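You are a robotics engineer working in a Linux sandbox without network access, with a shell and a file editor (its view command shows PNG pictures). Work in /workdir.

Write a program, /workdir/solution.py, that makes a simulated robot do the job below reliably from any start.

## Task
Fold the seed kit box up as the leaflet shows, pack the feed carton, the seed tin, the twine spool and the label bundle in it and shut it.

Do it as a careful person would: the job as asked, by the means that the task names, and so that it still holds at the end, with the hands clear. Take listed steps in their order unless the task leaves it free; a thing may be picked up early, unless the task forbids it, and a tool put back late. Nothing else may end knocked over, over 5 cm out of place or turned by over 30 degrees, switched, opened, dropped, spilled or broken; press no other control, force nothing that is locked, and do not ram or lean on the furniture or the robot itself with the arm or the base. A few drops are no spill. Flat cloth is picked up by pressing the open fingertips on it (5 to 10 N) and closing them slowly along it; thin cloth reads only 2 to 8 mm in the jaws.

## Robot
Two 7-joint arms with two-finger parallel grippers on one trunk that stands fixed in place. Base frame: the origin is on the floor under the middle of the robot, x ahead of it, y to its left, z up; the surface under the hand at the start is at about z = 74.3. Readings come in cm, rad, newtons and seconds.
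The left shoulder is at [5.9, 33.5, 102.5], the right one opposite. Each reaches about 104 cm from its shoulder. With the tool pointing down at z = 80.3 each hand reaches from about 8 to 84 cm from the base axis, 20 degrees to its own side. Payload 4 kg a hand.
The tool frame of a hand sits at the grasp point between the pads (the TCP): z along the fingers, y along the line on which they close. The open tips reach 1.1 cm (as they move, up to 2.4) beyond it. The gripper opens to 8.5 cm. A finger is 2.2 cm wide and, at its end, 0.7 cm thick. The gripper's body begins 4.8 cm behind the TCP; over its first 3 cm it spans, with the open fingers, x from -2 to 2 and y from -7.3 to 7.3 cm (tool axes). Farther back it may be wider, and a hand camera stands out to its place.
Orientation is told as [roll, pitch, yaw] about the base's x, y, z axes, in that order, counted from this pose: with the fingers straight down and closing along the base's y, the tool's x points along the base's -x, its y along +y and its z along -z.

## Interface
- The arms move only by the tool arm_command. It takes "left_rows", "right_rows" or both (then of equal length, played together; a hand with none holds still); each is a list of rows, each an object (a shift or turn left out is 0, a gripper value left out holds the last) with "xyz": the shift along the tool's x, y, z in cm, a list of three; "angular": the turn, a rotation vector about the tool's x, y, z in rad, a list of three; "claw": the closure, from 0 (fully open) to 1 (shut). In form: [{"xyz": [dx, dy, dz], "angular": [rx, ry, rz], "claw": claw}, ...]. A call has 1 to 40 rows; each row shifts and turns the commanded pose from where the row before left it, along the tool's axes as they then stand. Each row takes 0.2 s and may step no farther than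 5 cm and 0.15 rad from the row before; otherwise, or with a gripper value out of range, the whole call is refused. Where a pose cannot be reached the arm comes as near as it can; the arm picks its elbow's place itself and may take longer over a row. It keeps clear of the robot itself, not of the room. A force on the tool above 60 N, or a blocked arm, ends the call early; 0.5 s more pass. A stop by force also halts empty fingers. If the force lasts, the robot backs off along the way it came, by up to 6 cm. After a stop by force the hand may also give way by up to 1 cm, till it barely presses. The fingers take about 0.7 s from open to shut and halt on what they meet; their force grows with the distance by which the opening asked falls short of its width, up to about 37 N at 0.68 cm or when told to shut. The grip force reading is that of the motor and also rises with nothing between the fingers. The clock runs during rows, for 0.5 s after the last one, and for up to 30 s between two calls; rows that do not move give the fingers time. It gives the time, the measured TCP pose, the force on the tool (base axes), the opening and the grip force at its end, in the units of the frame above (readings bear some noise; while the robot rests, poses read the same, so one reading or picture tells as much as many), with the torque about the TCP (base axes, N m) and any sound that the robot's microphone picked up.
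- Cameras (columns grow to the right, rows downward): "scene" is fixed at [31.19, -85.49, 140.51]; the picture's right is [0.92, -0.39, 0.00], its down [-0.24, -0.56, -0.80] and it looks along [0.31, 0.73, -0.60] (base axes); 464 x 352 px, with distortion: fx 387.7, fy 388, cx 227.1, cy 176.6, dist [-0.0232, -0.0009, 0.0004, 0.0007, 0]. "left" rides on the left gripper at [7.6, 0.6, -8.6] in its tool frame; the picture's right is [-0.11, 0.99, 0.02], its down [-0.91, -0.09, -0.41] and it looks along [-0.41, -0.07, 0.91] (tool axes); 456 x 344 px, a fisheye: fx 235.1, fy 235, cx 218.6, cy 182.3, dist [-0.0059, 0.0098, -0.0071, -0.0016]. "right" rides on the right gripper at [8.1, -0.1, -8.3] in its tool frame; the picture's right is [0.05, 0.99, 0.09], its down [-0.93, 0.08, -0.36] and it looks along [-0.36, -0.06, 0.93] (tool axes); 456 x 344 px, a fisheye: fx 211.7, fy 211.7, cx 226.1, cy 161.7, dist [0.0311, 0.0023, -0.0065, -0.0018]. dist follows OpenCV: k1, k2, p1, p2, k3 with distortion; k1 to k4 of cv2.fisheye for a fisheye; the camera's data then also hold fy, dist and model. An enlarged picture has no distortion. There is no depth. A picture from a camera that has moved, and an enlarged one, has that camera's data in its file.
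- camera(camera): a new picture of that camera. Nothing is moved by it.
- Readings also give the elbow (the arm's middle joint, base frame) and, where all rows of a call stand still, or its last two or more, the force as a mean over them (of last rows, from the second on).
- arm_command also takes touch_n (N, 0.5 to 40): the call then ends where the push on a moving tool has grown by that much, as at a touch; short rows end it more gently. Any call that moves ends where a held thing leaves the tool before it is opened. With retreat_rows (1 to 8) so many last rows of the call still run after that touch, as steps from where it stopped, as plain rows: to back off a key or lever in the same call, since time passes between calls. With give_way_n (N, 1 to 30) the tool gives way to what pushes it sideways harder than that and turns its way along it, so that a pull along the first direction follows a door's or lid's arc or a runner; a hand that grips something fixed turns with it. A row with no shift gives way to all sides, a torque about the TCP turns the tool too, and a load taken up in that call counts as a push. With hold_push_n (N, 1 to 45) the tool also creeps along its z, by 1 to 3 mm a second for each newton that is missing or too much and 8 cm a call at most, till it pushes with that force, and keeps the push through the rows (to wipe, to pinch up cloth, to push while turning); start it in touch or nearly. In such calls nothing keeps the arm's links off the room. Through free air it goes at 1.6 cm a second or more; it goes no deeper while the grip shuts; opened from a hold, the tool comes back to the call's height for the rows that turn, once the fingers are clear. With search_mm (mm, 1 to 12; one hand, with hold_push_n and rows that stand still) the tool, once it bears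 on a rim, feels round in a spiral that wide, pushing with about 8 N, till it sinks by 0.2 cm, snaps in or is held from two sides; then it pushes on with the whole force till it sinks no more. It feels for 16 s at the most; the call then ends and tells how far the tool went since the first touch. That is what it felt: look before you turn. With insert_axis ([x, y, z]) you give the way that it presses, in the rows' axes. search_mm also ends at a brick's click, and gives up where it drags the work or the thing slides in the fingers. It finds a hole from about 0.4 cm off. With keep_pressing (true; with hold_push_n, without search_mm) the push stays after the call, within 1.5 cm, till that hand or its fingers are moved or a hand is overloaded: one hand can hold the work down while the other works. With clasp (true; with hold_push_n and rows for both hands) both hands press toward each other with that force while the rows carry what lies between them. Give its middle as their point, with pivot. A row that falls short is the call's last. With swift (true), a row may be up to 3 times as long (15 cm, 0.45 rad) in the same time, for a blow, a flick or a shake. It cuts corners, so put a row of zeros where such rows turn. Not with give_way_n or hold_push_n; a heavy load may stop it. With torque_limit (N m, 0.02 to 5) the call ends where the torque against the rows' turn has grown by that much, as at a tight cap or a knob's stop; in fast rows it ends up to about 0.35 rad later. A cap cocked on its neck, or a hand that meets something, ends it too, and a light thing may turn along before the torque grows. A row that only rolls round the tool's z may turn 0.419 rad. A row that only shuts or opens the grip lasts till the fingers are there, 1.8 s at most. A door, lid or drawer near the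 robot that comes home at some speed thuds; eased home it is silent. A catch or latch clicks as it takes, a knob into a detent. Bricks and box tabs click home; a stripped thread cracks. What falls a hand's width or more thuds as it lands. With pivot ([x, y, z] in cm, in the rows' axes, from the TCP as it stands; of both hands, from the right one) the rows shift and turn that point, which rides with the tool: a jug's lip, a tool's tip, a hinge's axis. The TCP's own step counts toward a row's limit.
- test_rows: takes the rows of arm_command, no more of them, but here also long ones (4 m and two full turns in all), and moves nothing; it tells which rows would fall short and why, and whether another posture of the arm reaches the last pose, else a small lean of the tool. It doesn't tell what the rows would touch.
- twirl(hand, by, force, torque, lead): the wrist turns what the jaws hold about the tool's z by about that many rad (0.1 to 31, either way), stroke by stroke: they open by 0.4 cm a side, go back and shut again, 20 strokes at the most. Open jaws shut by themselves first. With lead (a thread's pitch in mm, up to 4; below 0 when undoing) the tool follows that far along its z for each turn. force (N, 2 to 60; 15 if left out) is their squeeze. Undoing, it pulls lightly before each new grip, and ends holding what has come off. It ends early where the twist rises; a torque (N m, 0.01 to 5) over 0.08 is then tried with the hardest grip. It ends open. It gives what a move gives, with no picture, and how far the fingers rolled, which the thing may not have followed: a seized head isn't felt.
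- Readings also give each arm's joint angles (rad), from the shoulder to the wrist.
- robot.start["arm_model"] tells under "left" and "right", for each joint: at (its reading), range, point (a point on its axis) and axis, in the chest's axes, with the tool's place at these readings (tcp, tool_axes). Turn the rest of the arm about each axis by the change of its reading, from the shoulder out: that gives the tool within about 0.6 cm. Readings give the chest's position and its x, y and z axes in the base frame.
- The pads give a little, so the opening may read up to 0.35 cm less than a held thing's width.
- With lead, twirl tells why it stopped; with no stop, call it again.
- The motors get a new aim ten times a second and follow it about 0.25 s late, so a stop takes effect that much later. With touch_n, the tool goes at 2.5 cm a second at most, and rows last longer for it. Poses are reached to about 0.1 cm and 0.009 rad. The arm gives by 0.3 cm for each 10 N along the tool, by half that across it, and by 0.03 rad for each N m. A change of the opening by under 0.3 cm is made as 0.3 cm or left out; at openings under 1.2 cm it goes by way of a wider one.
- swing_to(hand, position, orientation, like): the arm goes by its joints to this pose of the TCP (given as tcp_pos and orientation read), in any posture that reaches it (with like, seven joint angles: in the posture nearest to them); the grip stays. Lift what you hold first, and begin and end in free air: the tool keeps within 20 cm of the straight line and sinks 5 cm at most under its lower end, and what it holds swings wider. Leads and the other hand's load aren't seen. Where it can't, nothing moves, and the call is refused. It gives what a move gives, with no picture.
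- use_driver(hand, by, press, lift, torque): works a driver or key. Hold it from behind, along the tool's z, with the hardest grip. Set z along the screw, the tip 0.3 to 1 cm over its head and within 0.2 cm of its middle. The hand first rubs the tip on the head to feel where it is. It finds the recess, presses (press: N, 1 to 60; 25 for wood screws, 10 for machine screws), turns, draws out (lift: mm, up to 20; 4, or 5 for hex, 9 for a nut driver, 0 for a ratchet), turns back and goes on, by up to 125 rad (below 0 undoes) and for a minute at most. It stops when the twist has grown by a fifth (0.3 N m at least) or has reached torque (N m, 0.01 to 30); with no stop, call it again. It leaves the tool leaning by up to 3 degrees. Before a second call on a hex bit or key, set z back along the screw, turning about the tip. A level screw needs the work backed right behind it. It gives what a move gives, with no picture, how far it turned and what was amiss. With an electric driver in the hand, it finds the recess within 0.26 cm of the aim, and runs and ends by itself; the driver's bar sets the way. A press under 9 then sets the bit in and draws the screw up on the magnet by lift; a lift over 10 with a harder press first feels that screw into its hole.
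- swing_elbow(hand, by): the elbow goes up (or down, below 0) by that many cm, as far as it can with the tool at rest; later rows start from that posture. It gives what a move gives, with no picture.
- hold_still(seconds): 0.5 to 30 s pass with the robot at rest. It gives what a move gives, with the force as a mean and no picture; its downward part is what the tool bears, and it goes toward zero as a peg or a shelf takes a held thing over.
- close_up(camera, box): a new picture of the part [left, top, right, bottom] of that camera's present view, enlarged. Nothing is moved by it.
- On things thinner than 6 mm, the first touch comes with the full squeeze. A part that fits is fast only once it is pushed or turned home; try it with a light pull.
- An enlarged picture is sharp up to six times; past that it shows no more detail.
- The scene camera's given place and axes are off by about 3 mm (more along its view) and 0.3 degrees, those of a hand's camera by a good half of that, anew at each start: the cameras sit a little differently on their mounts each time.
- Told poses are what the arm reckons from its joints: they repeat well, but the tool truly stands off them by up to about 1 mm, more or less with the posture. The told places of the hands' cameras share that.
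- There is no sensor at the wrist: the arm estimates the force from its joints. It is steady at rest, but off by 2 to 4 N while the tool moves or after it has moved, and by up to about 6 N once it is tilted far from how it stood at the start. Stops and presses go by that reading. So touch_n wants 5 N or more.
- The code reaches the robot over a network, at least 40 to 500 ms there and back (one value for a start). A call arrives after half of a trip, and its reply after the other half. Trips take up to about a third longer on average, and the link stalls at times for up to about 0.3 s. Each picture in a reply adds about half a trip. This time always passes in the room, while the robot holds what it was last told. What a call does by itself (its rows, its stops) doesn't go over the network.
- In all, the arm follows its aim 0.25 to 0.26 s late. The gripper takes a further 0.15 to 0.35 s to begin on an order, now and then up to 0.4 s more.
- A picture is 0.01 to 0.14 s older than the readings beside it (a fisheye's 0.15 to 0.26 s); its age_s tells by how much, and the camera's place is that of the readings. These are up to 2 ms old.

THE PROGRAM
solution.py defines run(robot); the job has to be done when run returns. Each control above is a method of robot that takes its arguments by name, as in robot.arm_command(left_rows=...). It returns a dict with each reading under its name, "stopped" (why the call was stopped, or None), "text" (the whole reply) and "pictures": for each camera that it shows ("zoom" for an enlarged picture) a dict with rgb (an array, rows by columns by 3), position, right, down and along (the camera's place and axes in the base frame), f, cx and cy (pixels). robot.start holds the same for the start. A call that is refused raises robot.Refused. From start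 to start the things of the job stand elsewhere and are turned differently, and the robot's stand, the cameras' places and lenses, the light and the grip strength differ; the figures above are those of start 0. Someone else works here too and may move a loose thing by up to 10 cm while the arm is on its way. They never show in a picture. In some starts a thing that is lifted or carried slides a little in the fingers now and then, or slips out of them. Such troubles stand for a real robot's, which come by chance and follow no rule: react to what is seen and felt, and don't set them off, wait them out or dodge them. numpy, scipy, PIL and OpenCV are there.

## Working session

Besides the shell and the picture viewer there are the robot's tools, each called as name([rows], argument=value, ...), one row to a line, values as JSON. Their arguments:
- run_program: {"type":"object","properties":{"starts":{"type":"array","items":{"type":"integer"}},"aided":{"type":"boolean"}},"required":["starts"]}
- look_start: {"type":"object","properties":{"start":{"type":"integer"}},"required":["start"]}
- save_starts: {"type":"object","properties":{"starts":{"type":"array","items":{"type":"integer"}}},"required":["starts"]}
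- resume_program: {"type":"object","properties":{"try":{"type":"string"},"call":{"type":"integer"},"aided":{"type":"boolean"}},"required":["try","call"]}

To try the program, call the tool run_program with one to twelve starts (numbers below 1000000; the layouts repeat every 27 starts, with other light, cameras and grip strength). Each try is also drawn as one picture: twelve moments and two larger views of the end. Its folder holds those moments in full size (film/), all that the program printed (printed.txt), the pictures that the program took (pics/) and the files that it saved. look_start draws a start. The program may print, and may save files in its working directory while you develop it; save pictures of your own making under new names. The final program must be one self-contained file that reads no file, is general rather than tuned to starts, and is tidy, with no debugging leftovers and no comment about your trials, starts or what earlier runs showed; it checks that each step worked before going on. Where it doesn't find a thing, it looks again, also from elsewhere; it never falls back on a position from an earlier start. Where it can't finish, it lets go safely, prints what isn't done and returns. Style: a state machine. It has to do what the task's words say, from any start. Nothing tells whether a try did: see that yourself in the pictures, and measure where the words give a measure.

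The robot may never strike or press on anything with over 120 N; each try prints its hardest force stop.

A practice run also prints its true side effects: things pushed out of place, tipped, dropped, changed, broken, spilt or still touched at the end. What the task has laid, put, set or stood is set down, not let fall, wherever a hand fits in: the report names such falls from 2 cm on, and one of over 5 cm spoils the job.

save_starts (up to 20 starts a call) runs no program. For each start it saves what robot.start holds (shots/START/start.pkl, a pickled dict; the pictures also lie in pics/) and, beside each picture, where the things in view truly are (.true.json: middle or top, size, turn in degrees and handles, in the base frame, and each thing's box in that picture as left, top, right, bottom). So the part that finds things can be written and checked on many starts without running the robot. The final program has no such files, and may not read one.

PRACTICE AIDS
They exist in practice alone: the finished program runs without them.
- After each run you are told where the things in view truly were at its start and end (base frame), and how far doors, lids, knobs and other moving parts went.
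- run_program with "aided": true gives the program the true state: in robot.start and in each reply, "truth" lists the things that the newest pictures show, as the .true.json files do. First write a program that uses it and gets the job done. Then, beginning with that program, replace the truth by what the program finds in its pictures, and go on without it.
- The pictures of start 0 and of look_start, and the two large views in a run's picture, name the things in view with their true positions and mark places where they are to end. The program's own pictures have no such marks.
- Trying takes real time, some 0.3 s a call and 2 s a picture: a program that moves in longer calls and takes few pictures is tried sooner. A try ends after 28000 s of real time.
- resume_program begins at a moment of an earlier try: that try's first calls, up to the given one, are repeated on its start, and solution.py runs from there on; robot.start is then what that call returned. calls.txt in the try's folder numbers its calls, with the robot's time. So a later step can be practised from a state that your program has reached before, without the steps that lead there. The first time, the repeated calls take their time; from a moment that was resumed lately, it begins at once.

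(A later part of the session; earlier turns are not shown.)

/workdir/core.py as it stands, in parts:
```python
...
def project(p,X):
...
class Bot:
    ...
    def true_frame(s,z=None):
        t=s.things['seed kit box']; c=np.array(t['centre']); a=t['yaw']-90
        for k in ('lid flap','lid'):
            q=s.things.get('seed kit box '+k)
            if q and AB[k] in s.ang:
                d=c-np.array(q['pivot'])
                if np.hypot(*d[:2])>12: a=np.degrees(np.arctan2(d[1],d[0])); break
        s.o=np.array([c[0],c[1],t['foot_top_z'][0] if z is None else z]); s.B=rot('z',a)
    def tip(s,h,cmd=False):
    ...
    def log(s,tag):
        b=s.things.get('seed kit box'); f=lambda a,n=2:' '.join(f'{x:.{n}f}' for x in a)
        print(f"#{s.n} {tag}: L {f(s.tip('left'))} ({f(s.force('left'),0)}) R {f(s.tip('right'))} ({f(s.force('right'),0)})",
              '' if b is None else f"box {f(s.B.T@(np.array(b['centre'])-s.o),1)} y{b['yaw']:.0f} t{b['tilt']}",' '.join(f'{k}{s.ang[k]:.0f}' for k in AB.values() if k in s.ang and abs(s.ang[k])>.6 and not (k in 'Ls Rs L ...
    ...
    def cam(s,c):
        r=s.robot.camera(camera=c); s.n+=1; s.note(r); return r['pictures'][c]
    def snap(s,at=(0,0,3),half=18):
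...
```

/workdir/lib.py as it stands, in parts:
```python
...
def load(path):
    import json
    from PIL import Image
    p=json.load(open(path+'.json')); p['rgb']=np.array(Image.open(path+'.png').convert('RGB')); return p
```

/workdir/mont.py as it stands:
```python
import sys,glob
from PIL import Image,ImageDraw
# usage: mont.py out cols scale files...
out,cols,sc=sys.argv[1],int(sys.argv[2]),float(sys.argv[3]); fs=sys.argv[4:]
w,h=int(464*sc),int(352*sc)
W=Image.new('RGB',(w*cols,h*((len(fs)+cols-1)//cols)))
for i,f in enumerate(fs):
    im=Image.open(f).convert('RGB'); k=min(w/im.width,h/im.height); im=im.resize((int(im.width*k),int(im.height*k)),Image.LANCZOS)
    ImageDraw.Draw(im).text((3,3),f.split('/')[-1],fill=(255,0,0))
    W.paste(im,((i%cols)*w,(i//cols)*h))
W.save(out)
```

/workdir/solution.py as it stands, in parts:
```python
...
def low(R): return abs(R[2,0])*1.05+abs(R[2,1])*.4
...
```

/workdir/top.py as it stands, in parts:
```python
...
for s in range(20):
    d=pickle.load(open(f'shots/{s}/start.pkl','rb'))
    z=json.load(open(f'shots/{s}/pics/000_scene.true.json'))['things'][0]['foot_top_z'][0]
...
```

resume_program(try="040_start17", call=163, aided=true)

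```text
start 17: the program ran to its end; ended at 560 s after 29 calls; force stops 0; side effects: none; picture: runs/043_start17/film.png
truly, at the start (base frame, cm): seed kit box middle [60.4, 3.7, 74.1], turned 163.0 degrees; feed carton middle [70.6, 27.3, 75.0], turned 174.0 degrees; seed kit box inside top [60.4, 3.5, 74.3], turned 163.0 degrees; seed tin middle [48.3, 33.0, 75.0], turned 90.0 degrees; twine spool middle [72.2, -20.5, 74.9], turned 4.0 degrees; label bundle middle [47.0, -36.2, 74.8], turned 128.0 degrees; seed kit box lid flap middle [51.3, -25.9, 74.1], turned to 0.0 degrees (shut 90.0, open 0.0); seed kit box lid middle [54.2, -16.5, 74.1], turned to 0.0 degrees (shut 90.0, open 0.0); seed kit box right lid wing middle [43.4, -13.5, 74.1], turned to 0.0 degrees (shut 90.0, open 0.0); seed kit box right front ear middle [51.8, 17.6, 74.1], turned to -0.0 degrees (shut 90.0, open 0.0); seed kit box left lid wing middle [64.9, -20.1, 74.1], turned to 0.0 degrees (shut 90.0, open 0.0); seed kit box back wall middle [57.2, -6.7, 74.1], turned to -0.0 degrees (shut 90.0, open 0.0); seed kit box right side middle [48.6, 7.3, 74.1], turned to 0.0 degrees (shut 90.0, open 0.0); seed kit box inner wall middle [65.3, 19.7, 74.1], turned to -0.0 degrees (shut 90.0, open 0.0); seed kit box wall top middle [64.5, 16.9, 74.1], turned to -0.0 degrees (shut 90.0, open 0.0); seed kit box front wall middle [63.6, 14.0, 74.1], turned to -0.0 degrees (shut 90.0, open 0.0)
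truly, at the end (base frame, cm): seed kit box middle [53.1, 3.6, 74.1], turned -180.0 degrees; feed carton middle [70.6, 27.3, 75.0], turned 174.0 degrees; seed kit box inside top [53.1, 3.5, 74.3], turned -180.0 degrees; seed tin middle [48.3, 33.0, 75.0], turned 90.0 degrees; twine spool middle [72.2, -20.5, 74.9], turned 4.0 degrees; label bundle middle [47.0, -36.2, 74.8], turned 128.0 degrees; seed kit box wall top middle [53.0, 11.5, 79.4], turned to 88.6 degrees (shut 90.0, open 0.0); seed kit box front wall middle [53.0, 11.8, 76.8], turned to 89.5 degrees (shut 90.0, open 0.0); seed kit box inner wall middle [53.0, 11.1, 76.8], turned to 90.6 degrees (shut 90.0, open 0.0); seed kit box lid flap middle [53.0, 10.6, 76.5], turned to 85.1 degrees (shut 90.0, open 0.0); seed kit box back wall middle [53.1, -4.6, 76.8], turned to 87.8 degrees (shut 90.0, open 0.0); seed kit box lid middle [53.1, 2.9, 79.1], turned to 94.7 degrees (shut 90.0, open 0.0); seed kit box right back ear middle [46.4, -4.3, 76.8], turned to 89.6 degrees (shut 90.0, open 0.0); seed kit box left back ear middle [59.8, -4.2, 76.8], turned to 89.5 degrees (shut 90.0, open 0.0); seed kit box left lid wing middle [62.3, 3.2, 77.0], turned to 89.0 degrees (shut 90.0, open 0.0); seed kit box right lid wing middle [43.8, 3.1, 77.0], turned to 89.3 degrees (shut 90.0, open 0.0)
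truly, parts that move: seed kit box lid flap turns from 90 (shut) to 0 (open) degrees: 0 at the start, 0 to 102.8 on the way, 85.1 at the end; seed kit box lid turns from 90 (shut) to 0 (open) degrees: 0 at the start, -0.6 to 94.7 on the way, 94.7 at the end; seed kit box right lid wing turns from 90 (shut) to 0 (open) degrees: 0 at the start, 0 to 89.7 on the way, 89.3 at the end; seed kit box right front ear turns from 90 (shut) to 0 (open) degrees: -0 at the start, -0 to -0 on the way, -0 at the end; seed kit box left lid wing turns from 90 (shut) to 0 (open) degrees: 0 at the start, 0 to 89.3 on the way, 89 at the end; seed kit box back wall turns from 90 (shut) to 0 (open) degrees: -0 at the start, -0 to 90.5 on the way, 87.8 at the end; seed kit box right side turns from 90 (shut) to 0 (open) degrees: 0 at the start, 0 to 89.2 on the way, 89.2 at the end; seed kit box inner wall turns from 90 (shut) to 0 (open) degrees: -0 at the start, -0 to 91 on the way, 90.6 at the end
#4 hold: L 7.76 0.06 5.75 (3 2 12) R -24.49 0.13 8.73 (-1 2 -3) box 0.0 0.0 0.1 y-180 t0 Flap58 Lw89 Rw90 
#7 60: L 7.75 0.06 5.75 (3 2 12) R -2.19 0.08 9.05 (-4 0 2) box 0.0 0.0 0.1 y-180 t0 B90 Lid60 Flap58 Lw89 Rw90 
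#10 stop: L 5.17 0.01 12.43 (1 -1 2) R -9.14 0.15 3.50 (-4 0 -1) box 0.2 -0.0 0.1 y-180 t0 B90 Lid59 Flap66 Lw89 Rw90 
#12 flap: L 3.70 0.01 11.26 (4 0 4) R -9.23 0.12 3.53 (-6 1 -1) box 0.2 -0.0 0.1 y-180 t0 B88 Lid62 Flap101 Lw89 Rw90 
#14 in: L 4.50 0.01 7.14 (4 -1 2) R -9.24 0.10 3.53 (-6 0 -1) box 0.2 -0.0 0.1 y-180 t0 B88 Lid78 Flap103 Rw90 
#18 down: L 5.40 0.07 5.20 (-1 -1 2) R -9.09 0.14 3.53 (-1 1 0) box 0.6 -0.1 0.1 y-180 t0 B88 Lid94 Flap86 Rw89 
#21 off: L 5.07 0.07 7.96 (0 -1 1) R -9.08 0.14 3.53 (-1 1 0) box 0.6 -0.1 0.1 y-180 t0 B88 Lid94 Flap86 Rw89 
#23 press: L 5.55 0.03 4.97 (-1 -1 5) R -9.09 0.15 3.53 (-2 1 0) box 0.6 -0.1 0.1 y-180 t0 B88 Lid94 Flap85 Rw89 
#26 free: L 14.10 0.01 17.96 (1 -0 0) R -15.97 0.08 18.04 (-1 1 -1) box 0.6 -0.1 0.1 y-180 t0 B88 Lid95 Flap85 Lw89 Rw89 
#28 later: L 14.10 0.01 17.97 (1 -1 0) R -15.99 0.10 17.97 (-1 1 -1) box 0.6 -0.1 0.1 y-180 t0 B88 Lid95 Flap85 Lw89 Rw89
```

```bash
cd /workdir && cp steps.py steps_043.py && python3 mont.py v/m.png 2 1.2 $(ls runs/043*/pics/*zoom.png | tail -2)
```

```text
(no output)
```

View /workdir/v/m.png

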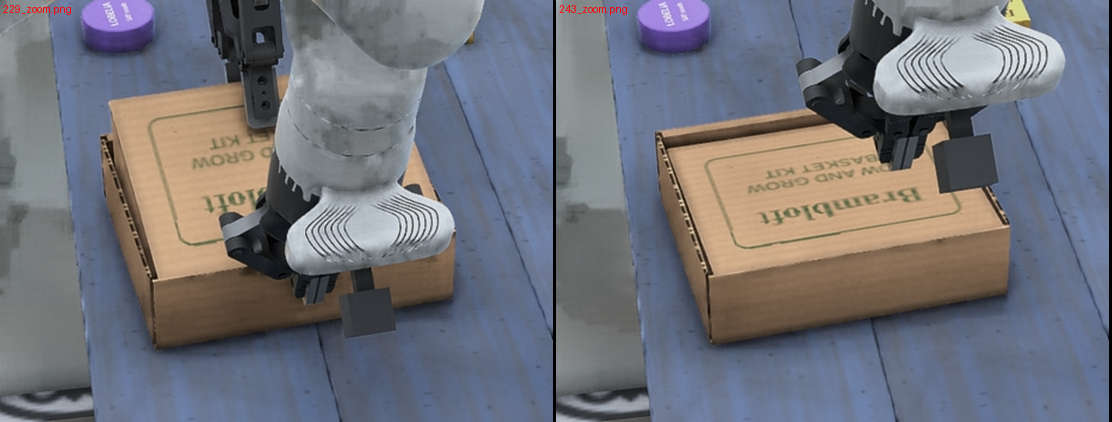

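```bash
cd /workdir && cat lib.py | head -40; ls shots/0 shots/0/pics; cat > t.py <<'E'
exec(open('core.py').read())
import json,glob
def truth(s):
    T={}
    for f in glob.glob(f'shots/{s}/pics/*.true.json'):
        d=json.load(open(f))
        for t in (d if isinstance(d,list) else d.get('things',d)): T[t['name']]=t
    return T
for s in range(20):
    st=pickle.load(open(f'shots/{s}/start.pkl','rb'));T=truth(s);c=np.array(T['seed kit box']['centre'])
    out=f"{s:2d} {c[0]:.0f},{c[1]:.0f},{T['seed kit box']['yaw']%360:.0f}"
    for cam,p in st['pictures'].items():
        im=cv2.GaussianBlur(p['rgb'].astype(np.float32),(0,0),1)+4;L=np.log(im);F=np.dstack([L[...,0]-L[...,2],L[...,1]-(L[...,0]+L[...,2])/2])
        def at(X):
            q=project(p,X).reshape(-1,2).round().astype(int);ok=(q[:,0]>=0)&(q[:,1]>=0)&(q[:,0]<im.shape[1])&(q[:,1]<im.shape[0]);q=q[ok];return F[q[:,1],q[:,0]]
        g=at(np.array([[x,y,c[2]] for x in range(46,68) for y in range(-45,45)]));t=np.median(g[g[:,0]<np.percentile(g[:,0],40)],0)
        if cam=='right':continue
        out+=f" |{cam[0]} t{t[0]:.1f},{t[1]:.2f}"
        for n in ('seed kit box','feed carton','seed tin','twine spool','label bundle'):
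            X=np.array(T[n]['centre']);X[2]=T[n]['foot_top_z'][1];r=1.5 if n!='label bundle' else .4
            v=at(X+[[r*np.cos(a),r*np.sin(a),0] for a in np.arange(12)*.52])
            out+=' -' if len(v)<6 else ' %.1f,%.2f'%tuple(np.median(v,0)-t)
    print(out.replace('0.','.'))
print({k:v for k,v in st['pictures']['left'].items() if k!='rgb'});print(T['label bundle'],T['feed carton'])
E
python3 t.py
```

```text
import numpy as np, cv2
from scipy.spatial.transform import Rotation as Rot
R0=np.diag([-1.,1.,-1.])
def rpyR(o): return Rot.from_euler('xyz',o).as_matrix()@R0
def project(p,X):
    d=np.asarray(X,float)-np.asarray(p['position'])
    x,y,z=d@np.asarray(p['right']),d@np.asarray(p['down']),d@np.asarray(p['along'])
    m=p.get('model'); fy=p.get('fy',p['f'])
    if m=='fisheye':
        r=np.hypot(x,y)+1e-9; t=np.arctan2(r,z); k=p['dist']
        td=t*(1+k[0]*t**2+k[1]*t**4+k[2]*t**6+k[3]*t**8); a,b=x/r*td,y/r*td
    else:
        z=np.maximum(z,1e-3); a,b=x/z,y/z
        if m=='radial':
            k1,k2,p1,p2,k3=p['dist']; r2=a*a+b*b; g=1+k1*r2+k2*r2**2+k3*r2**3
            a,b=a*g+2*p1*a*b+p2*(r2+2*a*a),b*g+p1*(r2+2*b*b)+2*p2*a*b
    return np.stack([p['f']*a+p['cx'],fy*b+p['cy']],-1)
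def load(path):
    import json
    from PIL import Image
    p=json.load(open(path+'.json')); p['rgb']=np.array(Image.open(path+'.png').convert('RGB')); return p
shots/0:
pics
start.pkl

shots/0/pics:
000_left.json
000_left.png
000_left.true.json
000_right.json
000_right.png
000_right.true.json
000_scene.json
000_scene.png
000_scene.true.json
 0 60,-6,146 |s t-.1,.04 .5,-.00 1.0,.20 .1,-.18 .6,.01 .2,.15 |l t-.0,.02 .6,-.01 1.3,.35 .0,-.33 .6,.02 .2,.24
 1 56,9,187 |s t-.2,-.03 .5,.02 .2,.00 -.0,-.26 .2,-.00 .1,.30 |l t-.1,.01 .5,.02 1.6,.56 - .8,.03 .2,.18
 2 49,-6,214 |s t-.2,.04 .7,.06 .8,.27 .2,-.11 .3,-.00 .2,.27 |l t-.2,.08 .6,.08 - .1,-.33 .3,-.01 .3,.14
 3 60,-9,137 |s t-.2,.09 .6,.01 1.6,.40 .0,-.39 .3,-.01 .2,.26 |l t-.3,.07 .6,.06 1.3,.38 - .9,.11 .1,.14
 4 53,-1,201 |s t-.2,.02 .6,.07 .2,-.01 .0,-.27 .8,.10 .2,-.02 |l t-.1,.04 .7,.09 .8,.20 .0,-.46 .9,.12 -
 5 41,0,166 |s t-.3,-.05 .6,.06 1.0,.28 .0,-.27 .8,.11 .2,.23 |l t-.3,-.04 .6,.07 1.2,.41 -.0,-.40 .8,.12 .2,.23
 6 52,-2,191 |s t-.3,-.07 .6,.04 1.4,.52 .1,-.30 .6,.03 .2,.19 |l t-.2,.04 .6,.06 - .1,-.24 .7,.04 -
 7 52,-7,20 |s t-.1,-.03 .6,-.01 1.1,.32 .0,-.31 .2,-.02 .1,.13 |l t-.0,.02 .5,-.03 1.1,.32 - .7,-.03 .1,.11
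 8 47,-5,161 |s t-.3,.07 .7,.01 1.1,.22 -.1,-.45 .7,-.01 .2,.15 |l t-.3,.00 .7,.04 1.6,.47 -.0,-.40 .7,.02 -
 9 58,-5,178 |s t-.2,-.05 .3,.04 .7,.19 .3,.04 .7,.08 .2,.15 |l t-.3,-.05 .6,.14 .5,.11 - .7,.14 .2,.15
10 45,-1,182 |s t-.3,.04 .7,-.05 .6,.05 .3,-.07 .8,-.06 .2,-.08 |l t-.2,.02 .7,-.04 1.3,.44 .1,-.30 - .2,.13
11 56,3,218 |s t-.4,-.03 .7,.07 .9,.19 .3,.00 .8,.13 .2,.23 |l t-.4,-.06 .8,.09 - .1,-.28 1.0,.15 -
12 66,5,165 |s t-.2,.05 .6,.00 .9,.25 -.0,-.36 .2,.00 .2,.20 |l t.1,-.04 .5,.02 - - .8,.12 .1,.19
13 55,-5,148 |s t-.2,.03 .5,-.00 .9,.18 .0,-.26 .6,.04 .2,.13 |l t-.1,.03 .5,.02 .6,.12 .2,-.02 .6,.05 .1,.11
14 64,-3,170 |s t-.2,.05 .6,-.01 .8,.13 .0,-.31 .5,.01 .1,.18 |l t-.3,-.02 .6,.03 .6,.11 .1,-.29 .7,.08 .1,.15
15 61,1,187 |s t-.2,.03 .6,.05 1.7,.49 .1,-.20 .6,.01 .2,.18 |l t-.2,.01 .5,.06 1.3,.42 .0,-.24 .7,.01 -
16 52,4,203 |s t-.2,.00 .6,.03 .8,.21 -.0,-.57 .7,.08 .1,.20 |l t-.1,.02 .5,.06 .8,.25 - .7,.04 .1,-.04
17 60,4,163 |s t-.3,-.05 .7,.07 1.0,.32 .1,-.20 .8,.04 .2,.26 |l t-.3,-.11 .5,.10 .5,.14 .1,-.18 .6,.02 -
18 53,4,129 |s t-.3,-.03 .7,.02 1.5,.36 .0,-.30 .7,.03 .3,.15 |l t-.2,.01 .5,.03 1.1,.23 -.0,-.38 .7,.00 .2,.16
19 45,10,202 |s t-.1,.03 .6,.06 1.3,.51 -.1,-.37 .7,.06 .2,-.01 |l t-.3,.06 .6,.04 1.4,.47 -.1,-.49 .7,.03 -
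{'position': array([ 40.65,  25.95, 107.74]), 'right': array([-0.0658,  0.9958, -0.0637]), 'down': array([0.8634, 0.0888, 0.4966]), 'along': array([ 0.5002, -0.0223, -0.8657]), 'f': 208.1, 'cx': 218.5, 'cy': 168.4, 'fy': 208.0, 'dist': array([ 0.0357,  0.0029, -0.0067, -0.0015]), 'model': 'fisheye', 'age_s': 0.187}
{'name': 'label bundle', 'centre': [48.1, -35.1, 75.0], 'size': [10.9, 2.0, 1.7], 'yaw': -97.0, 'tilt': 0, 'foot_top_z': [74.1, 75.8], 'box': [-16, 97, 11, 122]} {'name': 'feed carton', 'centre': [71.5, -19.7, 75.2], 'size': [7.0, 4.4, 2.2], 'yaw': -141.0, 'tilt': 0, 'foot_top_z': [74.1, 76.3], 'box': [38, 177, 64, 206]}
```

```bash
cd /workdir && python3 mont.py v/m.png 3 1.15 $(for s in 0 12 7; do echo shots/$s/pics/000_right.png shots/$s/pics/000_left.png shots/$s/pics/000_scene.png; done)
```

```text
(no output)
```

View /workdir/v/m.png

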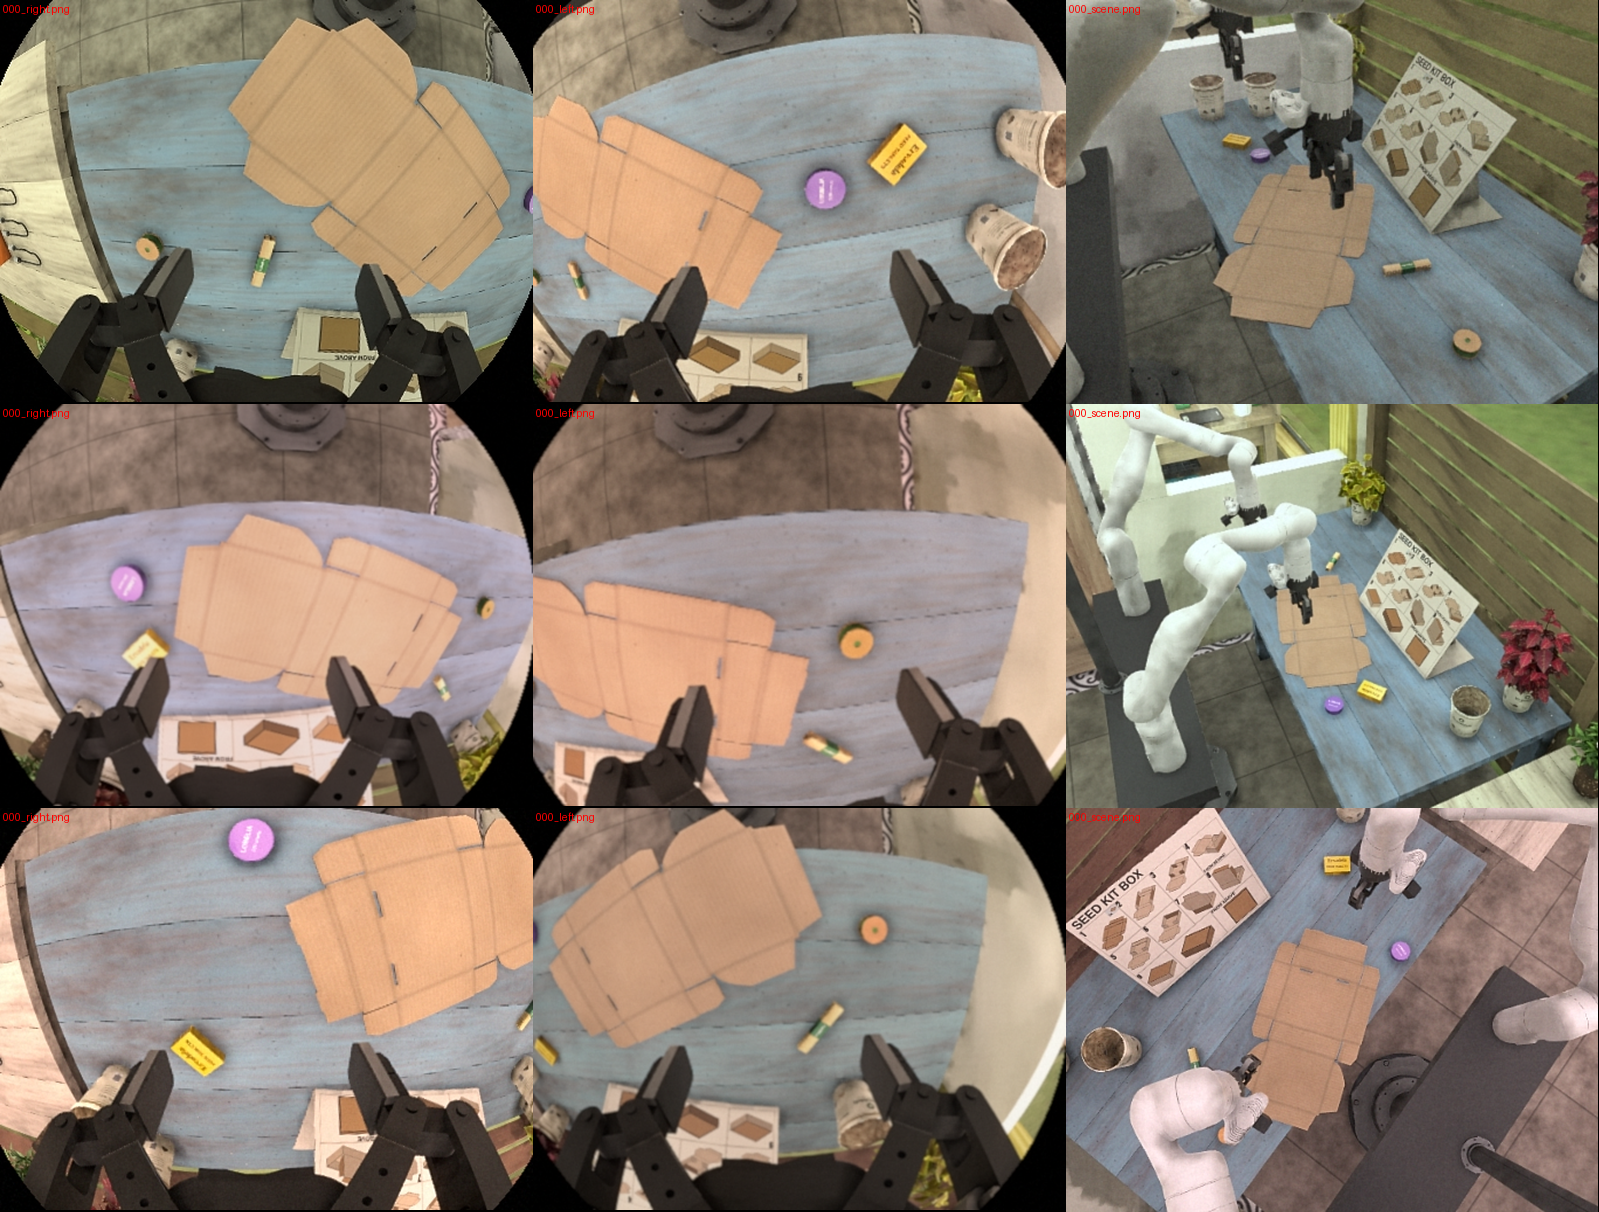

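View /workdir/v/top.png

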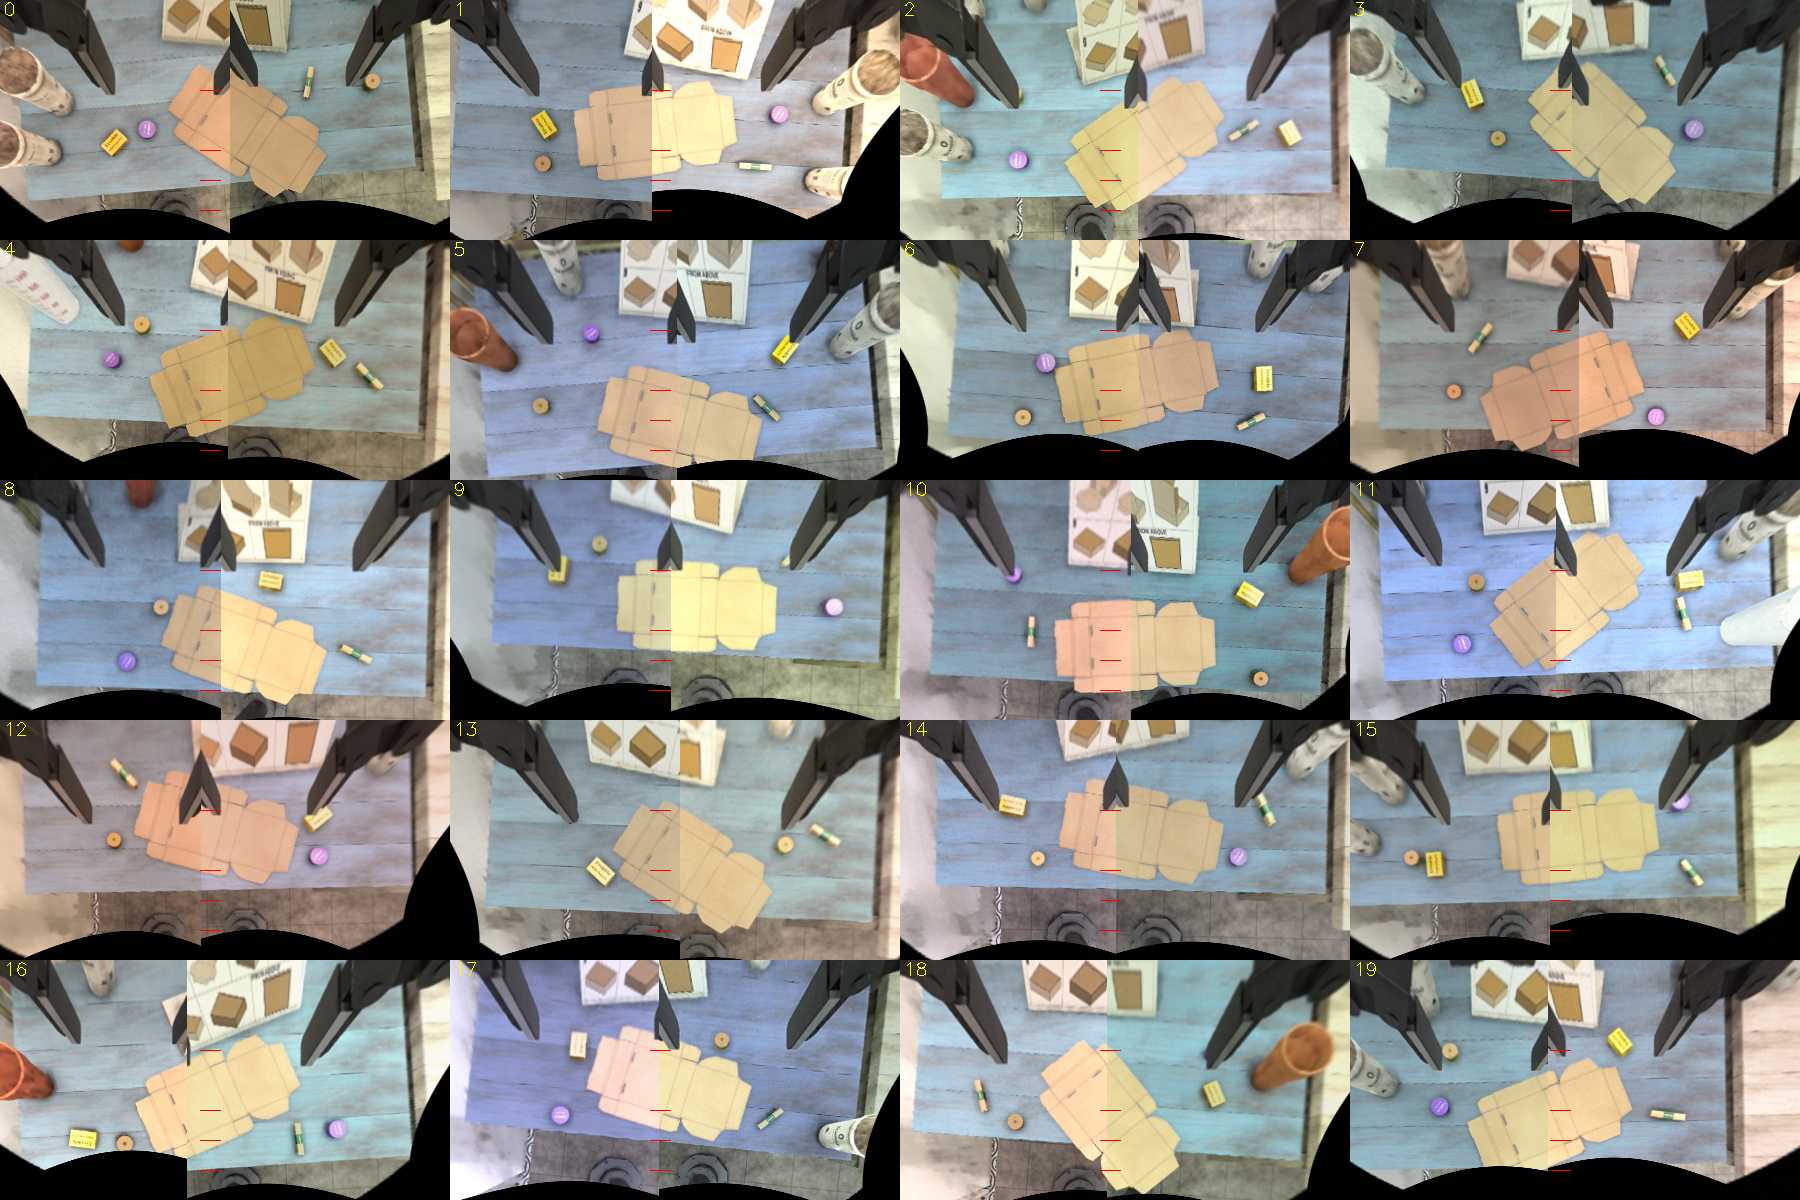

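```bash
cd /workdir
mkdir -p src && cat > src/a_model.py <<'E'
"""Folds the seed kit box as its leaflet shows, packs it and shuts it.

Lengths are in cm and angles in degrees.  The box frame has its origin on the table under the
middle of the base: u points to the roll-over front wall, v to the robot's side and z up.
"""
import cv2
import numpy as np
from scipy import ndimage
from scipy.optimize import least_squares
from scipy.spatial.transform import Rotation

U, V, Z = np.eye(3)
HANDS = ("left", "right")


def sin(angle):
    return np.sin(np.radians(angle))


def cos(angle):
    return np.cos(np.radians(angle))


def wrap(angle):
    return (angle + 180) % 360 - 180


def bearing(vector):
    return np.degrees(np.arctan2(vector[1], vector[0]))


def spin(axis, angle):
    return Rotation.from_rotvec(np.radians(angle) * axis).as_matrix()


def ray(angle):
    """The direction that rises from +u by this angle."""
    return cos(angle) * U + sin(angle) * Z


class Setback(Exception):
    """A step did not work out."""


# ---------------------------------------------------------------------------- the box

HALF = 0.135                          # half the card's thickness
BASE_U, BASE_V = 8.16, 9.65           # the creases round the base
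EAR_U, WING_V = 7.83, 9.21            # the creases of the ears and of the wings
WALL, WALL_TOP, LID = 5.3, 0.69, 15.28
RIM = WALL + 2 * HALF


def band(u0, u1, v0, v1):
    return [(u0, -v0), (u1, -v1), (u1, v1), (u0, v0)]


def die_line():
    """For each panel: its parent, the way it points when flat, its crease and its outline."""
    panels = {
        "base": (None, U, 0, band(-BASE_U, BASE_U, BASE_V, BASE_V)),
        "front": ("base", U, BASE_U, band(BASE_U, 13.46, 9.7, 9.7)),
        "top": ("front", U, 13.46, band(13.46, 14.15, 9.4, 9.4)),
        "inner": ("top", U, 14.15, band(14.15, 19.2, 9.35, 9.05)),
        "back": ("base", -U, BASE_U, band(-BASE_U, -13.47, 9.7, 9.7)),
        "lid": ("back", -U, 13.47, band(-13.47, -28.75, WING_V, WING_V)),
        "flap": ("lid", -U, 28.75, band(-28.75, -33.2, 8.75, 7.55)),
    }
    side = np.array([(-EAR_U, BASE_V), (EAR_U, BASE_V), (EAR_U, 14.97), (-EAR_U, 14.97)])
    ear = np.array([(EAR_U, 9.95), (13.75, 9.95), (13.75, 13.8), (11.8, 14.8), (EAR_U, 14.8)])
    wing = np.array([(14.1, WING_V), (14.25, 10), (14.9, 11), (16.1, 12.1), (17.5, 12.95),
                     (19, 13.7), (26.3, 13.7), (28.05, WING_V)])
    for s in (-1, 1):
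        panels["side", s] = ("base", s * V, BASE_V, side * (1, s))
        panels["front ear", s] = (("side", s), U, EAR_U, ear * (1, s))
        panels["back ear", s] = (("side", s), -U, EAR_U, ear * (-1, s))
        panels["wing", s] = ("lid", s * V, WING_V, wing * (-1, s))
    return panels


PANELS = die_line()


class Box:
    """Where the box is and how far its creases are folded."""

    def __init__(self, origin, heading, folds):
        self.origin, self.heading, self.folds = np.array(origin, float), heading, folds
        self.mirror = 1 if sin(heading) > 0 else -1
        self.axes = spin(Z, heading) * (1, self.mirror, 1)

    def moved(self, x, y, heading):
        return Box((x, y, self.origin[2]), heading, self.folds)

    def to_base(self, points):
        return self.origin + np.asarray(points, float) @ self.axes.T

    def from_base(self, points):
        return (points - self.origin) @ self.axes

    def gap_to(self, other):
        """The farthest that a corner of the base lies from its place in the other box."""
        corners = np.pad(PANELS["base"][3], ((0, 0), (0, 1)))
        return np.linalg.norm(self.to_base(corners) - other.to_base(corners), axis=1).max()

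    def slabs(self):
        """The corners of both faces of each panel, in the box frame."""
        frames, slabs = {None: (np.eye(3), np.zeros(3))}, {}
        for name, (parent, way, crease, outline) in PANELS.items():
            turn = spin(np.cross(way, Z), self.folds.get(name, 0))
            pivot = crease * way + HALF * Z
            axes, shift = frames[parent]
            axes, shift = frames[name] = axes @ turn, shift + axes @ (pivot - turn @ pivot)
            faces = np.array([[(u, v, z) for u, v in outline] for z in (0, 2 * HALF)])
            slabs[name] = faces @ axes.T + shift
        return slabs


E
cat > src/b_vision.py <<'E'
# ---------------------------------------------------------------------------- seeing

class Grid:
    """A level raster in the base frame; rows run along x and columns along y."""

    def __init__(self, middle, reach, cell):
        self.z, self.cell = middle[2], cell
        self.low = np.asarray(middle[:2]) - reach
        ticks = [self.low[i] + np.arange(0, 2 * reach[i] + cell / 2, cell) for i in (0, 1)]
        x, y = np.meshgrid(*ticks, indexing="ij")
        self.points = np.dstack([x, y, np.full_like(x, self.z)])

    def fill(self, shapes):
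        """The cells inside the convex hull of any of these sets of points."""
        mask = np.zeros(self.points.shape[:2], np.uint8)
        for points in shapes:
            cells = (points[..., :2].reshape(-1, 2) - self.low) / self.cell
            hull = cv2.convexHull(np.round(cells[:, ::-1] * 16).astype(np.int32))
            cv2.fillConvexPoly(mask, hull, 1, shift=4)
        return mask > 0

    def distance(self, mask):
        """How far each cell is from the mask."""
        free = (~mask).astype(np.uint8)
        return cv2.distanceTransform(free, cv2.DIST_L2, 5) * self.cell

    def read(self, image, points):
        cells = np.moveaxis((points[..., :2] - self.low) / self.cell, -1, 0)
        return ndimage.map_coordinates(image, cells, order=0, mode="nearest")


def table_grid(z, cell):
    return Grid((58, 0, z), (42, 72), cell)


class View:
    """A picture from a hand's fisheye camera, with the hand's own fingers left out."""

    def __init__(self, hand, picture, tcp, axes, opening):
        self.hand, self.picture, self.tool_axes = hand, picture, axes
        self.eye = np.array(picture["position"], float)
        self.tones = None
        red, green, blue = np.moveaxis(np.log(picture["rgb"].astype(np.float32) + 6), -1, 0)
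        self.colours = np.dstack([red - blue, green - (red + blue) / 2, green])
        hidden = np.zeros(red.shape, np.uint8)
        pad = opening / 2
        parts = [(1.3, (pad - 0.2, pad + 1.5), (-2.5, 2.6)), (2.1, (pad - 0.2, pad + 4), (-4, -1.5)),
                 (2.3, (0, 7.6), (-7, -4))]
        for side in (-1, 1):
            for half, ys, zs in parts:
                corners = np.array([(x, side * y, z) for x in (-half, half) for y in ys for z in zs])
                pixels = self.project(tcp + corners @ axes.T)[0]
                cv2.fillConvexPoly(hidden, cv2.convexHull(pixels.astype(np.int32)), 1)
        self.colours[hidden > 0] = np.nan

    def project(self, points):
        """Pixels of points in the base frame, and their angles off the optical axis in rad."""
        cam = self.picture
        x, y, z = ((points - self.eye) @ np.asarray(cam[key]) for key in ("right", "down", "along"))
        radius = np.hypot(x, y) + 1e-9
        angle = np.arctan2(radius, z)
        scale = angle * np.polyval([*cam["dist"][::-1], 1], angle ** 2) / radius
        return np.stack([cam["f"] * x * scale + cam["cx"], cam["fy"] * y * scale + cam["cy"]], -1), angle

    def raw(self, points):
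        """Warmth, greenness and brightness at an array of points; nan where they are unseen."""
        pixels, angle = self.project(points)
        pixels[angle > 0.98] = -9
        return cv2.remap(self.colours, pixels.astype(np.float32), None, cv2.INTER_LINEAR,
                         borderValue=(np.nan,) * 3)

    def sample(self, points):
        """As raw, but warmth runs from 0 on the table to 1 on the card, and neither is green."""
        table, card = self.tones
        warm, green, light = np.moveaxis(self.raw(points) - table, -1, 0)
        warm = warm / (card[0] - table[0])
        return warm, green - np.clip(warm, 0, 1) * (card[1] - table[1]), light

    def cast(self, points, z):
        """Where the lines of sight through these points meet the level z."""
        drop = np.maximum(self.eye[2] - points[..., 2:], 1)
        return self.eye + (points - self.eye) * (self.eye[2] - z) / drop

    def silhouette(self, box, grid):
        return grid.fill(self.cast(box.to_base(slab), grid.z) for slab in box.slabs().values())


def learn_tones(views, z):
    """The colours of the table and of the card, the two commonest ones, as one camera sees them."""
    points = Grid((54, 0, z), (20, 40), 0.5).points
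    colours = np.concatenate([view.raw(points).reshape(-1, 3) for view in views])
    colours = colours[np.isfinite(colours[:, 0])]
    cold, warm = np.percentile(colours[:, 0], [8, 92])
    third = (warm - cold) / 3
    return (np.median(colours[colours[:, 0] < cold + third], axis=0),
            np.median(colours[colours[:, 0] > warm - third], axis=0))


def search_box(views, guess, headings, reach):
    """The rough place within reach of the guess where the box's outline suits the pictures best."""
    inner = Grid(guess.origin, (39, 39), 0.5)
    outer = Grid(guess.origin, (39 + reach, 39 + reach), 0.5)
    cards = [np.nan_to_num(np.clip(4 * (view.sample(outer.points)[0] - 0.7), -1, 1)) for view in views]
    best, found = -np.inf, guess
    for heading in headings:
        box = guess.moved(*guess.origin[:2], heading)
        score = 0
        for view, card in zip(views, cards):
            mask = view.silhouette(box, inner)
            pattern = 2.0 * mask - (inner.distance(mask) < 3)
            score = score + cv2.matchTemplate(np.float32(card), np.float32(pattern), cv2.TM_CCORR)
        if score.max() > best:
            shift = np.array(np.unravel_index(score.argmax(), score.shape)) * outer.cell - reach
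            best, found = score.max(), box.moved(*(box.origin[:2] + shift), heading)
    return found


def outline_points(view, box, skip):
    """Points of the box that lie on its outline in this view, and the outward normals there."""
    grid = Grid(box.origin, (50, 50), 0.25)
    clear = grid.distance(view.silhouette(box, grid))
    points, normals = [np.zeros((0, 3))], [np.zeros((0, 3))]
    for name, slab in box.slabs().items():
        if name in skip:
            continue
        seen = view.cast(box.to_base(slab), grid.z)
        for i in range(slab.shape[1]):
            along = seen[1, i] - seen[1, i - 1]
            count = int(np.linalg.norm(along) / 0.7)
            if count == 0:
                continue
            share = (np.arange(count)[:, None] + 0.5) / count
            for normal in np.outer((-1, 1), np.cross(along, Z)) / np.linalg.norm(along):
                face = slab[np.argmax(seen[:, i] @ normal)]
                edge = face[i - 1] + share * (face[i] - face[i - 1])
                free = grid.read(clear, view.cast(box.to_base(edge), grid.z) + 1.2 * normal) > 0.9
                points.append(edge[free])
                normals.append(np.tile(normal, (free.sum(), 1)))
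    return np.concatenate(points), np.concatenate(normals)


def match_outline(view, box, skip, span):
    """Outline points, their normals, where the picture shows them, and how many were in view."""
    points, normals = outline_points(view, box, skip)
    offsets = np.arange(-span - 0.3, span + 0.31, 0.05)
    lines = view.cast(box.to_base(points), box.origin[2])[:, None] + offsets[:, None] * normals[:, None]
    warm = view.sample(lines)[0]
    visible = np.isfinite(warm).all(axis=1)
    warm = np.clip(np.nan_to_num(warm), 0, 1.1)
    fall = -ndimage.gaussian_filter1d(warm, 3, axis=1, order=1)
    rows, at = np.arange(len(points)), fall[:, 6:-6].argmax(axis=1) + 6
    inside, outside = warm[rows, at - 6], warm[rows, at + 6]
    good = visible & (inside > 0.65) & (inside - outside > 0.25)
    return points[good], normals[good], lines[rows, at][good], visible.sum()


def fit_box(views, box, skip=(), free_height=False):
    """Fits the outline to the pictures; gives the box and the share of the outline that agrees."""
    def placed(x):
        return Box((x[0], x[1], x[3] if free_height else box.origin[2]), x[2], box.folds)

    def misses(x):
        trial = placed(x)
        return np.concatenate([
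            ((view.cast(trial.to_base(points), box.origin[2]) - seen) * normals).sum(axis=1)
            for view, (points, normals, seen, _) in zip(views, matches)])

    for span in (1.5, 1.0, 0.6, 0.6):
        matches = [match_outline(view, box, skip, span) for view in views]
        if sum(len(match[0]) for match in matches) < 20:
            return box, 0.0
        fit = least_squares(misses, [*box.origin[:2], box.heading, box.origin[2]],
                            loss="cauchy", f_scale=span / 4)
        box = placed(fit.x)
    return box, (np.abs(fit.fun) < 0.35).sum() / sum(match[3] for match in matches)


def find_table_edge(views, box):
    """The table's near edge as the line x = edge[0] * y + edge[1]."""
    grid = Grid((38, 0, box.origin[2]), (20, 50), 0.2)
    steps = 0
    for view in views:
        warm = np.clip(view.sample(grid.points)[0], -0.1, 0.6)
        warm[grid.distance(view.silhouette(box, grid)) < 1] = np.nan
        for width in (1.5, 6):
            steps = steps - width * np.nan_to_num(ndimage.gaussian_filter1d(warm, width, 0, 1, truncate=2))
    ys, xs = grid.points[0, :, 1], np.arange(22, 54, 0.1)
    slopes = np.arange(-0.2, 0.2, 0.004)
    scores = [grid.read(steps, np.dstack(np.broadcast_arrays(xs[:, None] + slope * ys, ys))).sum(axis=1)
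              for slope in slopes]
    i, j = np.unravel_index(np.argmax(scores), np.shape(scores))
    return np.array([slopes[i], xs[j]])


E
cat > tv.py <<'E'
import pickle,json,glob,time,sys
for f in sorted(glob.glob('src/[ab]_*.py')): exec(open(f).read())
def truth(s):
    T={}
    for f in glob.glob(f'shots/{s}/pics/*.true.json'):
        d=json.load(open(f))
        for t in (d if isinstance(d,list) else d.get('things',d)): T[t['name']]=t
    return T
def views_of(st):
    vs=[View(h,st['pictures'][h],np.array(st[h+'_tcp_pos']),Rotation.from_euler('xyz',st[h+'_orientation']).as_matrix()@np.diag([-1,1,-1]),st[h+'_grip_width']) for h in HANDS]
    for v in vs: v.tones=learn_tones([v],74)
    return vs
if __name__=='__main__':
  tiles=[];R={}
  for s in range(20):
    st=pickle.load(open(f'shots/{s}/start.pkl','rb'));T=truth(s)['seed kit box'];t0=time.time()
    vs=views_of(st)
    b=search_box(vs,Box((54,0,74),90,{}),range(0,360,4),20);b,q=fit_box(vs,b,free_height=True)
    b2,q2=fit_box(vs,Box((*b.origin[:2],T['centre'][2]-.135),b.heading,{}))
    e=find_table_edge(vs,b2);R[s]=(b2.origin,b2.heading,e)
    print(s,np.round(b.origin-T['centre']+[0,0,.135],2),round(wrap(b.heading+90-T['yaw']),1),round(q,2),'|',np.round((b2.origin-T['centre'])[:2],2),round(q2,2),'edge',e.round(2),round(time.time()-t0,1))
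    for v in vs[:1] if s%2 else vs[1:]:
        im=v.picture['rgb'].copy();im[np.isnan(v.colours[...,0])]//=2
        y=np.arange(-60,60,2.)
        for p in v.project(np.c_[np.polyval(e,y),y,0*y+b2.origin[2]])[0]: cv2.circle(im,tuple(int(a+.5) for a in p),1,(255,0,0),-1)
        tiles.append(cv2.resize(im,(342,258),interpolation=cv2.INTER_AREA))
  cv2.imwrite('v/m.png',np.vstack([np.hstack(tiles[i:i+5]) for i in range(0,20,5)])[...,::-1]);pickle.dump(R,open('v/layouts.pkl','wb'))
E
python3 tv.py
```

```text
0 [-0.22 -0.32 -0.05] 0.4 0.85 | [-0.23 -0.33] 0.87 edge [-0.09 38.3 ] 1.0
1 [-0.15 -0.31  0.05] -0.1 0.87 | [-0.12 -0.31] 0.85 edge [ 0.06 32.6 ] 0.9
2 [-0.14 -0.36 -0.47] -0.1 0.57 | [-0.26 -0.2 ] 0.44 edge [-2.00e-02  3.48e+01] 0.9
3 [ 0.11 -0.03 -0.14] -0.4 0.93 | [0.06 0.01] 0.95 edge [ 0.07 40.3 ] 0.9
4 [-0.27 -0.    0.33] 0.1 0.84 | [-0.14  0.02] 0.69 edge [ 0.05 38.7 ] 0.9
5 [-0.19 -0.14  0.29] 0.1 0.92 | [-0.11 -0.14] 0.92 edge [-0.08 25.3 ] 0.9
6 [-0.15 -0.    0.16] 0.6 0.9 | [-0.07 -0.  ] 0.88 edge [ 0.05 42.3 ] 0.9
7 [-0.1  -0.13  0.05] 0.1 0.76 | [-0.1  -0.13] 0.77 edge [ 0.  36.9] 1.0
8 [-0.13 -0.04  0.18] -0.4 0.88 | [-0.02  0.11] 0.86 edge [ 0.03 29.8 ] 1.0
9 [ 0.04 -0.19 -0.04] -0.2 0.86 | [ 0.03 -0.2 ] 0.86 edge [ 0.05 42.9 ] 0.9
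10 [ 0.04 -0.43  0.25] 0.2 0.66 | [ 0.09 -0.38] 0.58 edge [ 0.05 32.2 ] 0.9
11 [-0.   -0.14 -0.14] -0.3 0.93 | [-0.05 -0.14] 0.87 edge [-0.04 35.4 ] 1.0
12 [ 0.01 -0.17 -0.16] -0.1 0.84 | [-0.02 -0.13] 0.86 edge [-2.00e-02  4.34e+01] 1.0
13 [-0.4  -0.14 -0.16] -0.0 0.68 | [-0.51 -0.16] 0.67 edge [ 0.04 35.6 ] 1.0
14 [-0.12 -0.09  0.04] 0.0 0.87 | [-0.11 -0.09] 0.87 edge [2.00e-02 4.37e+01] 1.0
15 [-0.41 -0.18 -0.24] -0.7 0.81 | [-0.41 -0.18] 0.78 edge [-3.00e-02  3.99e+01] 1.0
16 [-0.08 -0.14  0.25] 0.4 0.9 | [-0.05 -0.  ] 0.85 edge [-0.07 30.3 ] 1.0
17 [-0.08 -0.06  0.19] 0.1 0.88 | [-0.01 -0.04] 0.86 edge [ 0.1 39.6] 1.0
18 [-0.31  0.02  0.31] -0.0 0.71 | [-0.11  0.1 ] 0.61 edge [ 0.08 37.9 ] 1.0
19 [-0.   -0.13 -0.07] -0.0 0.87 | [-0.13  0.07] 0.88 edge [-2.00e-02  3.17e+01] 1.0
```

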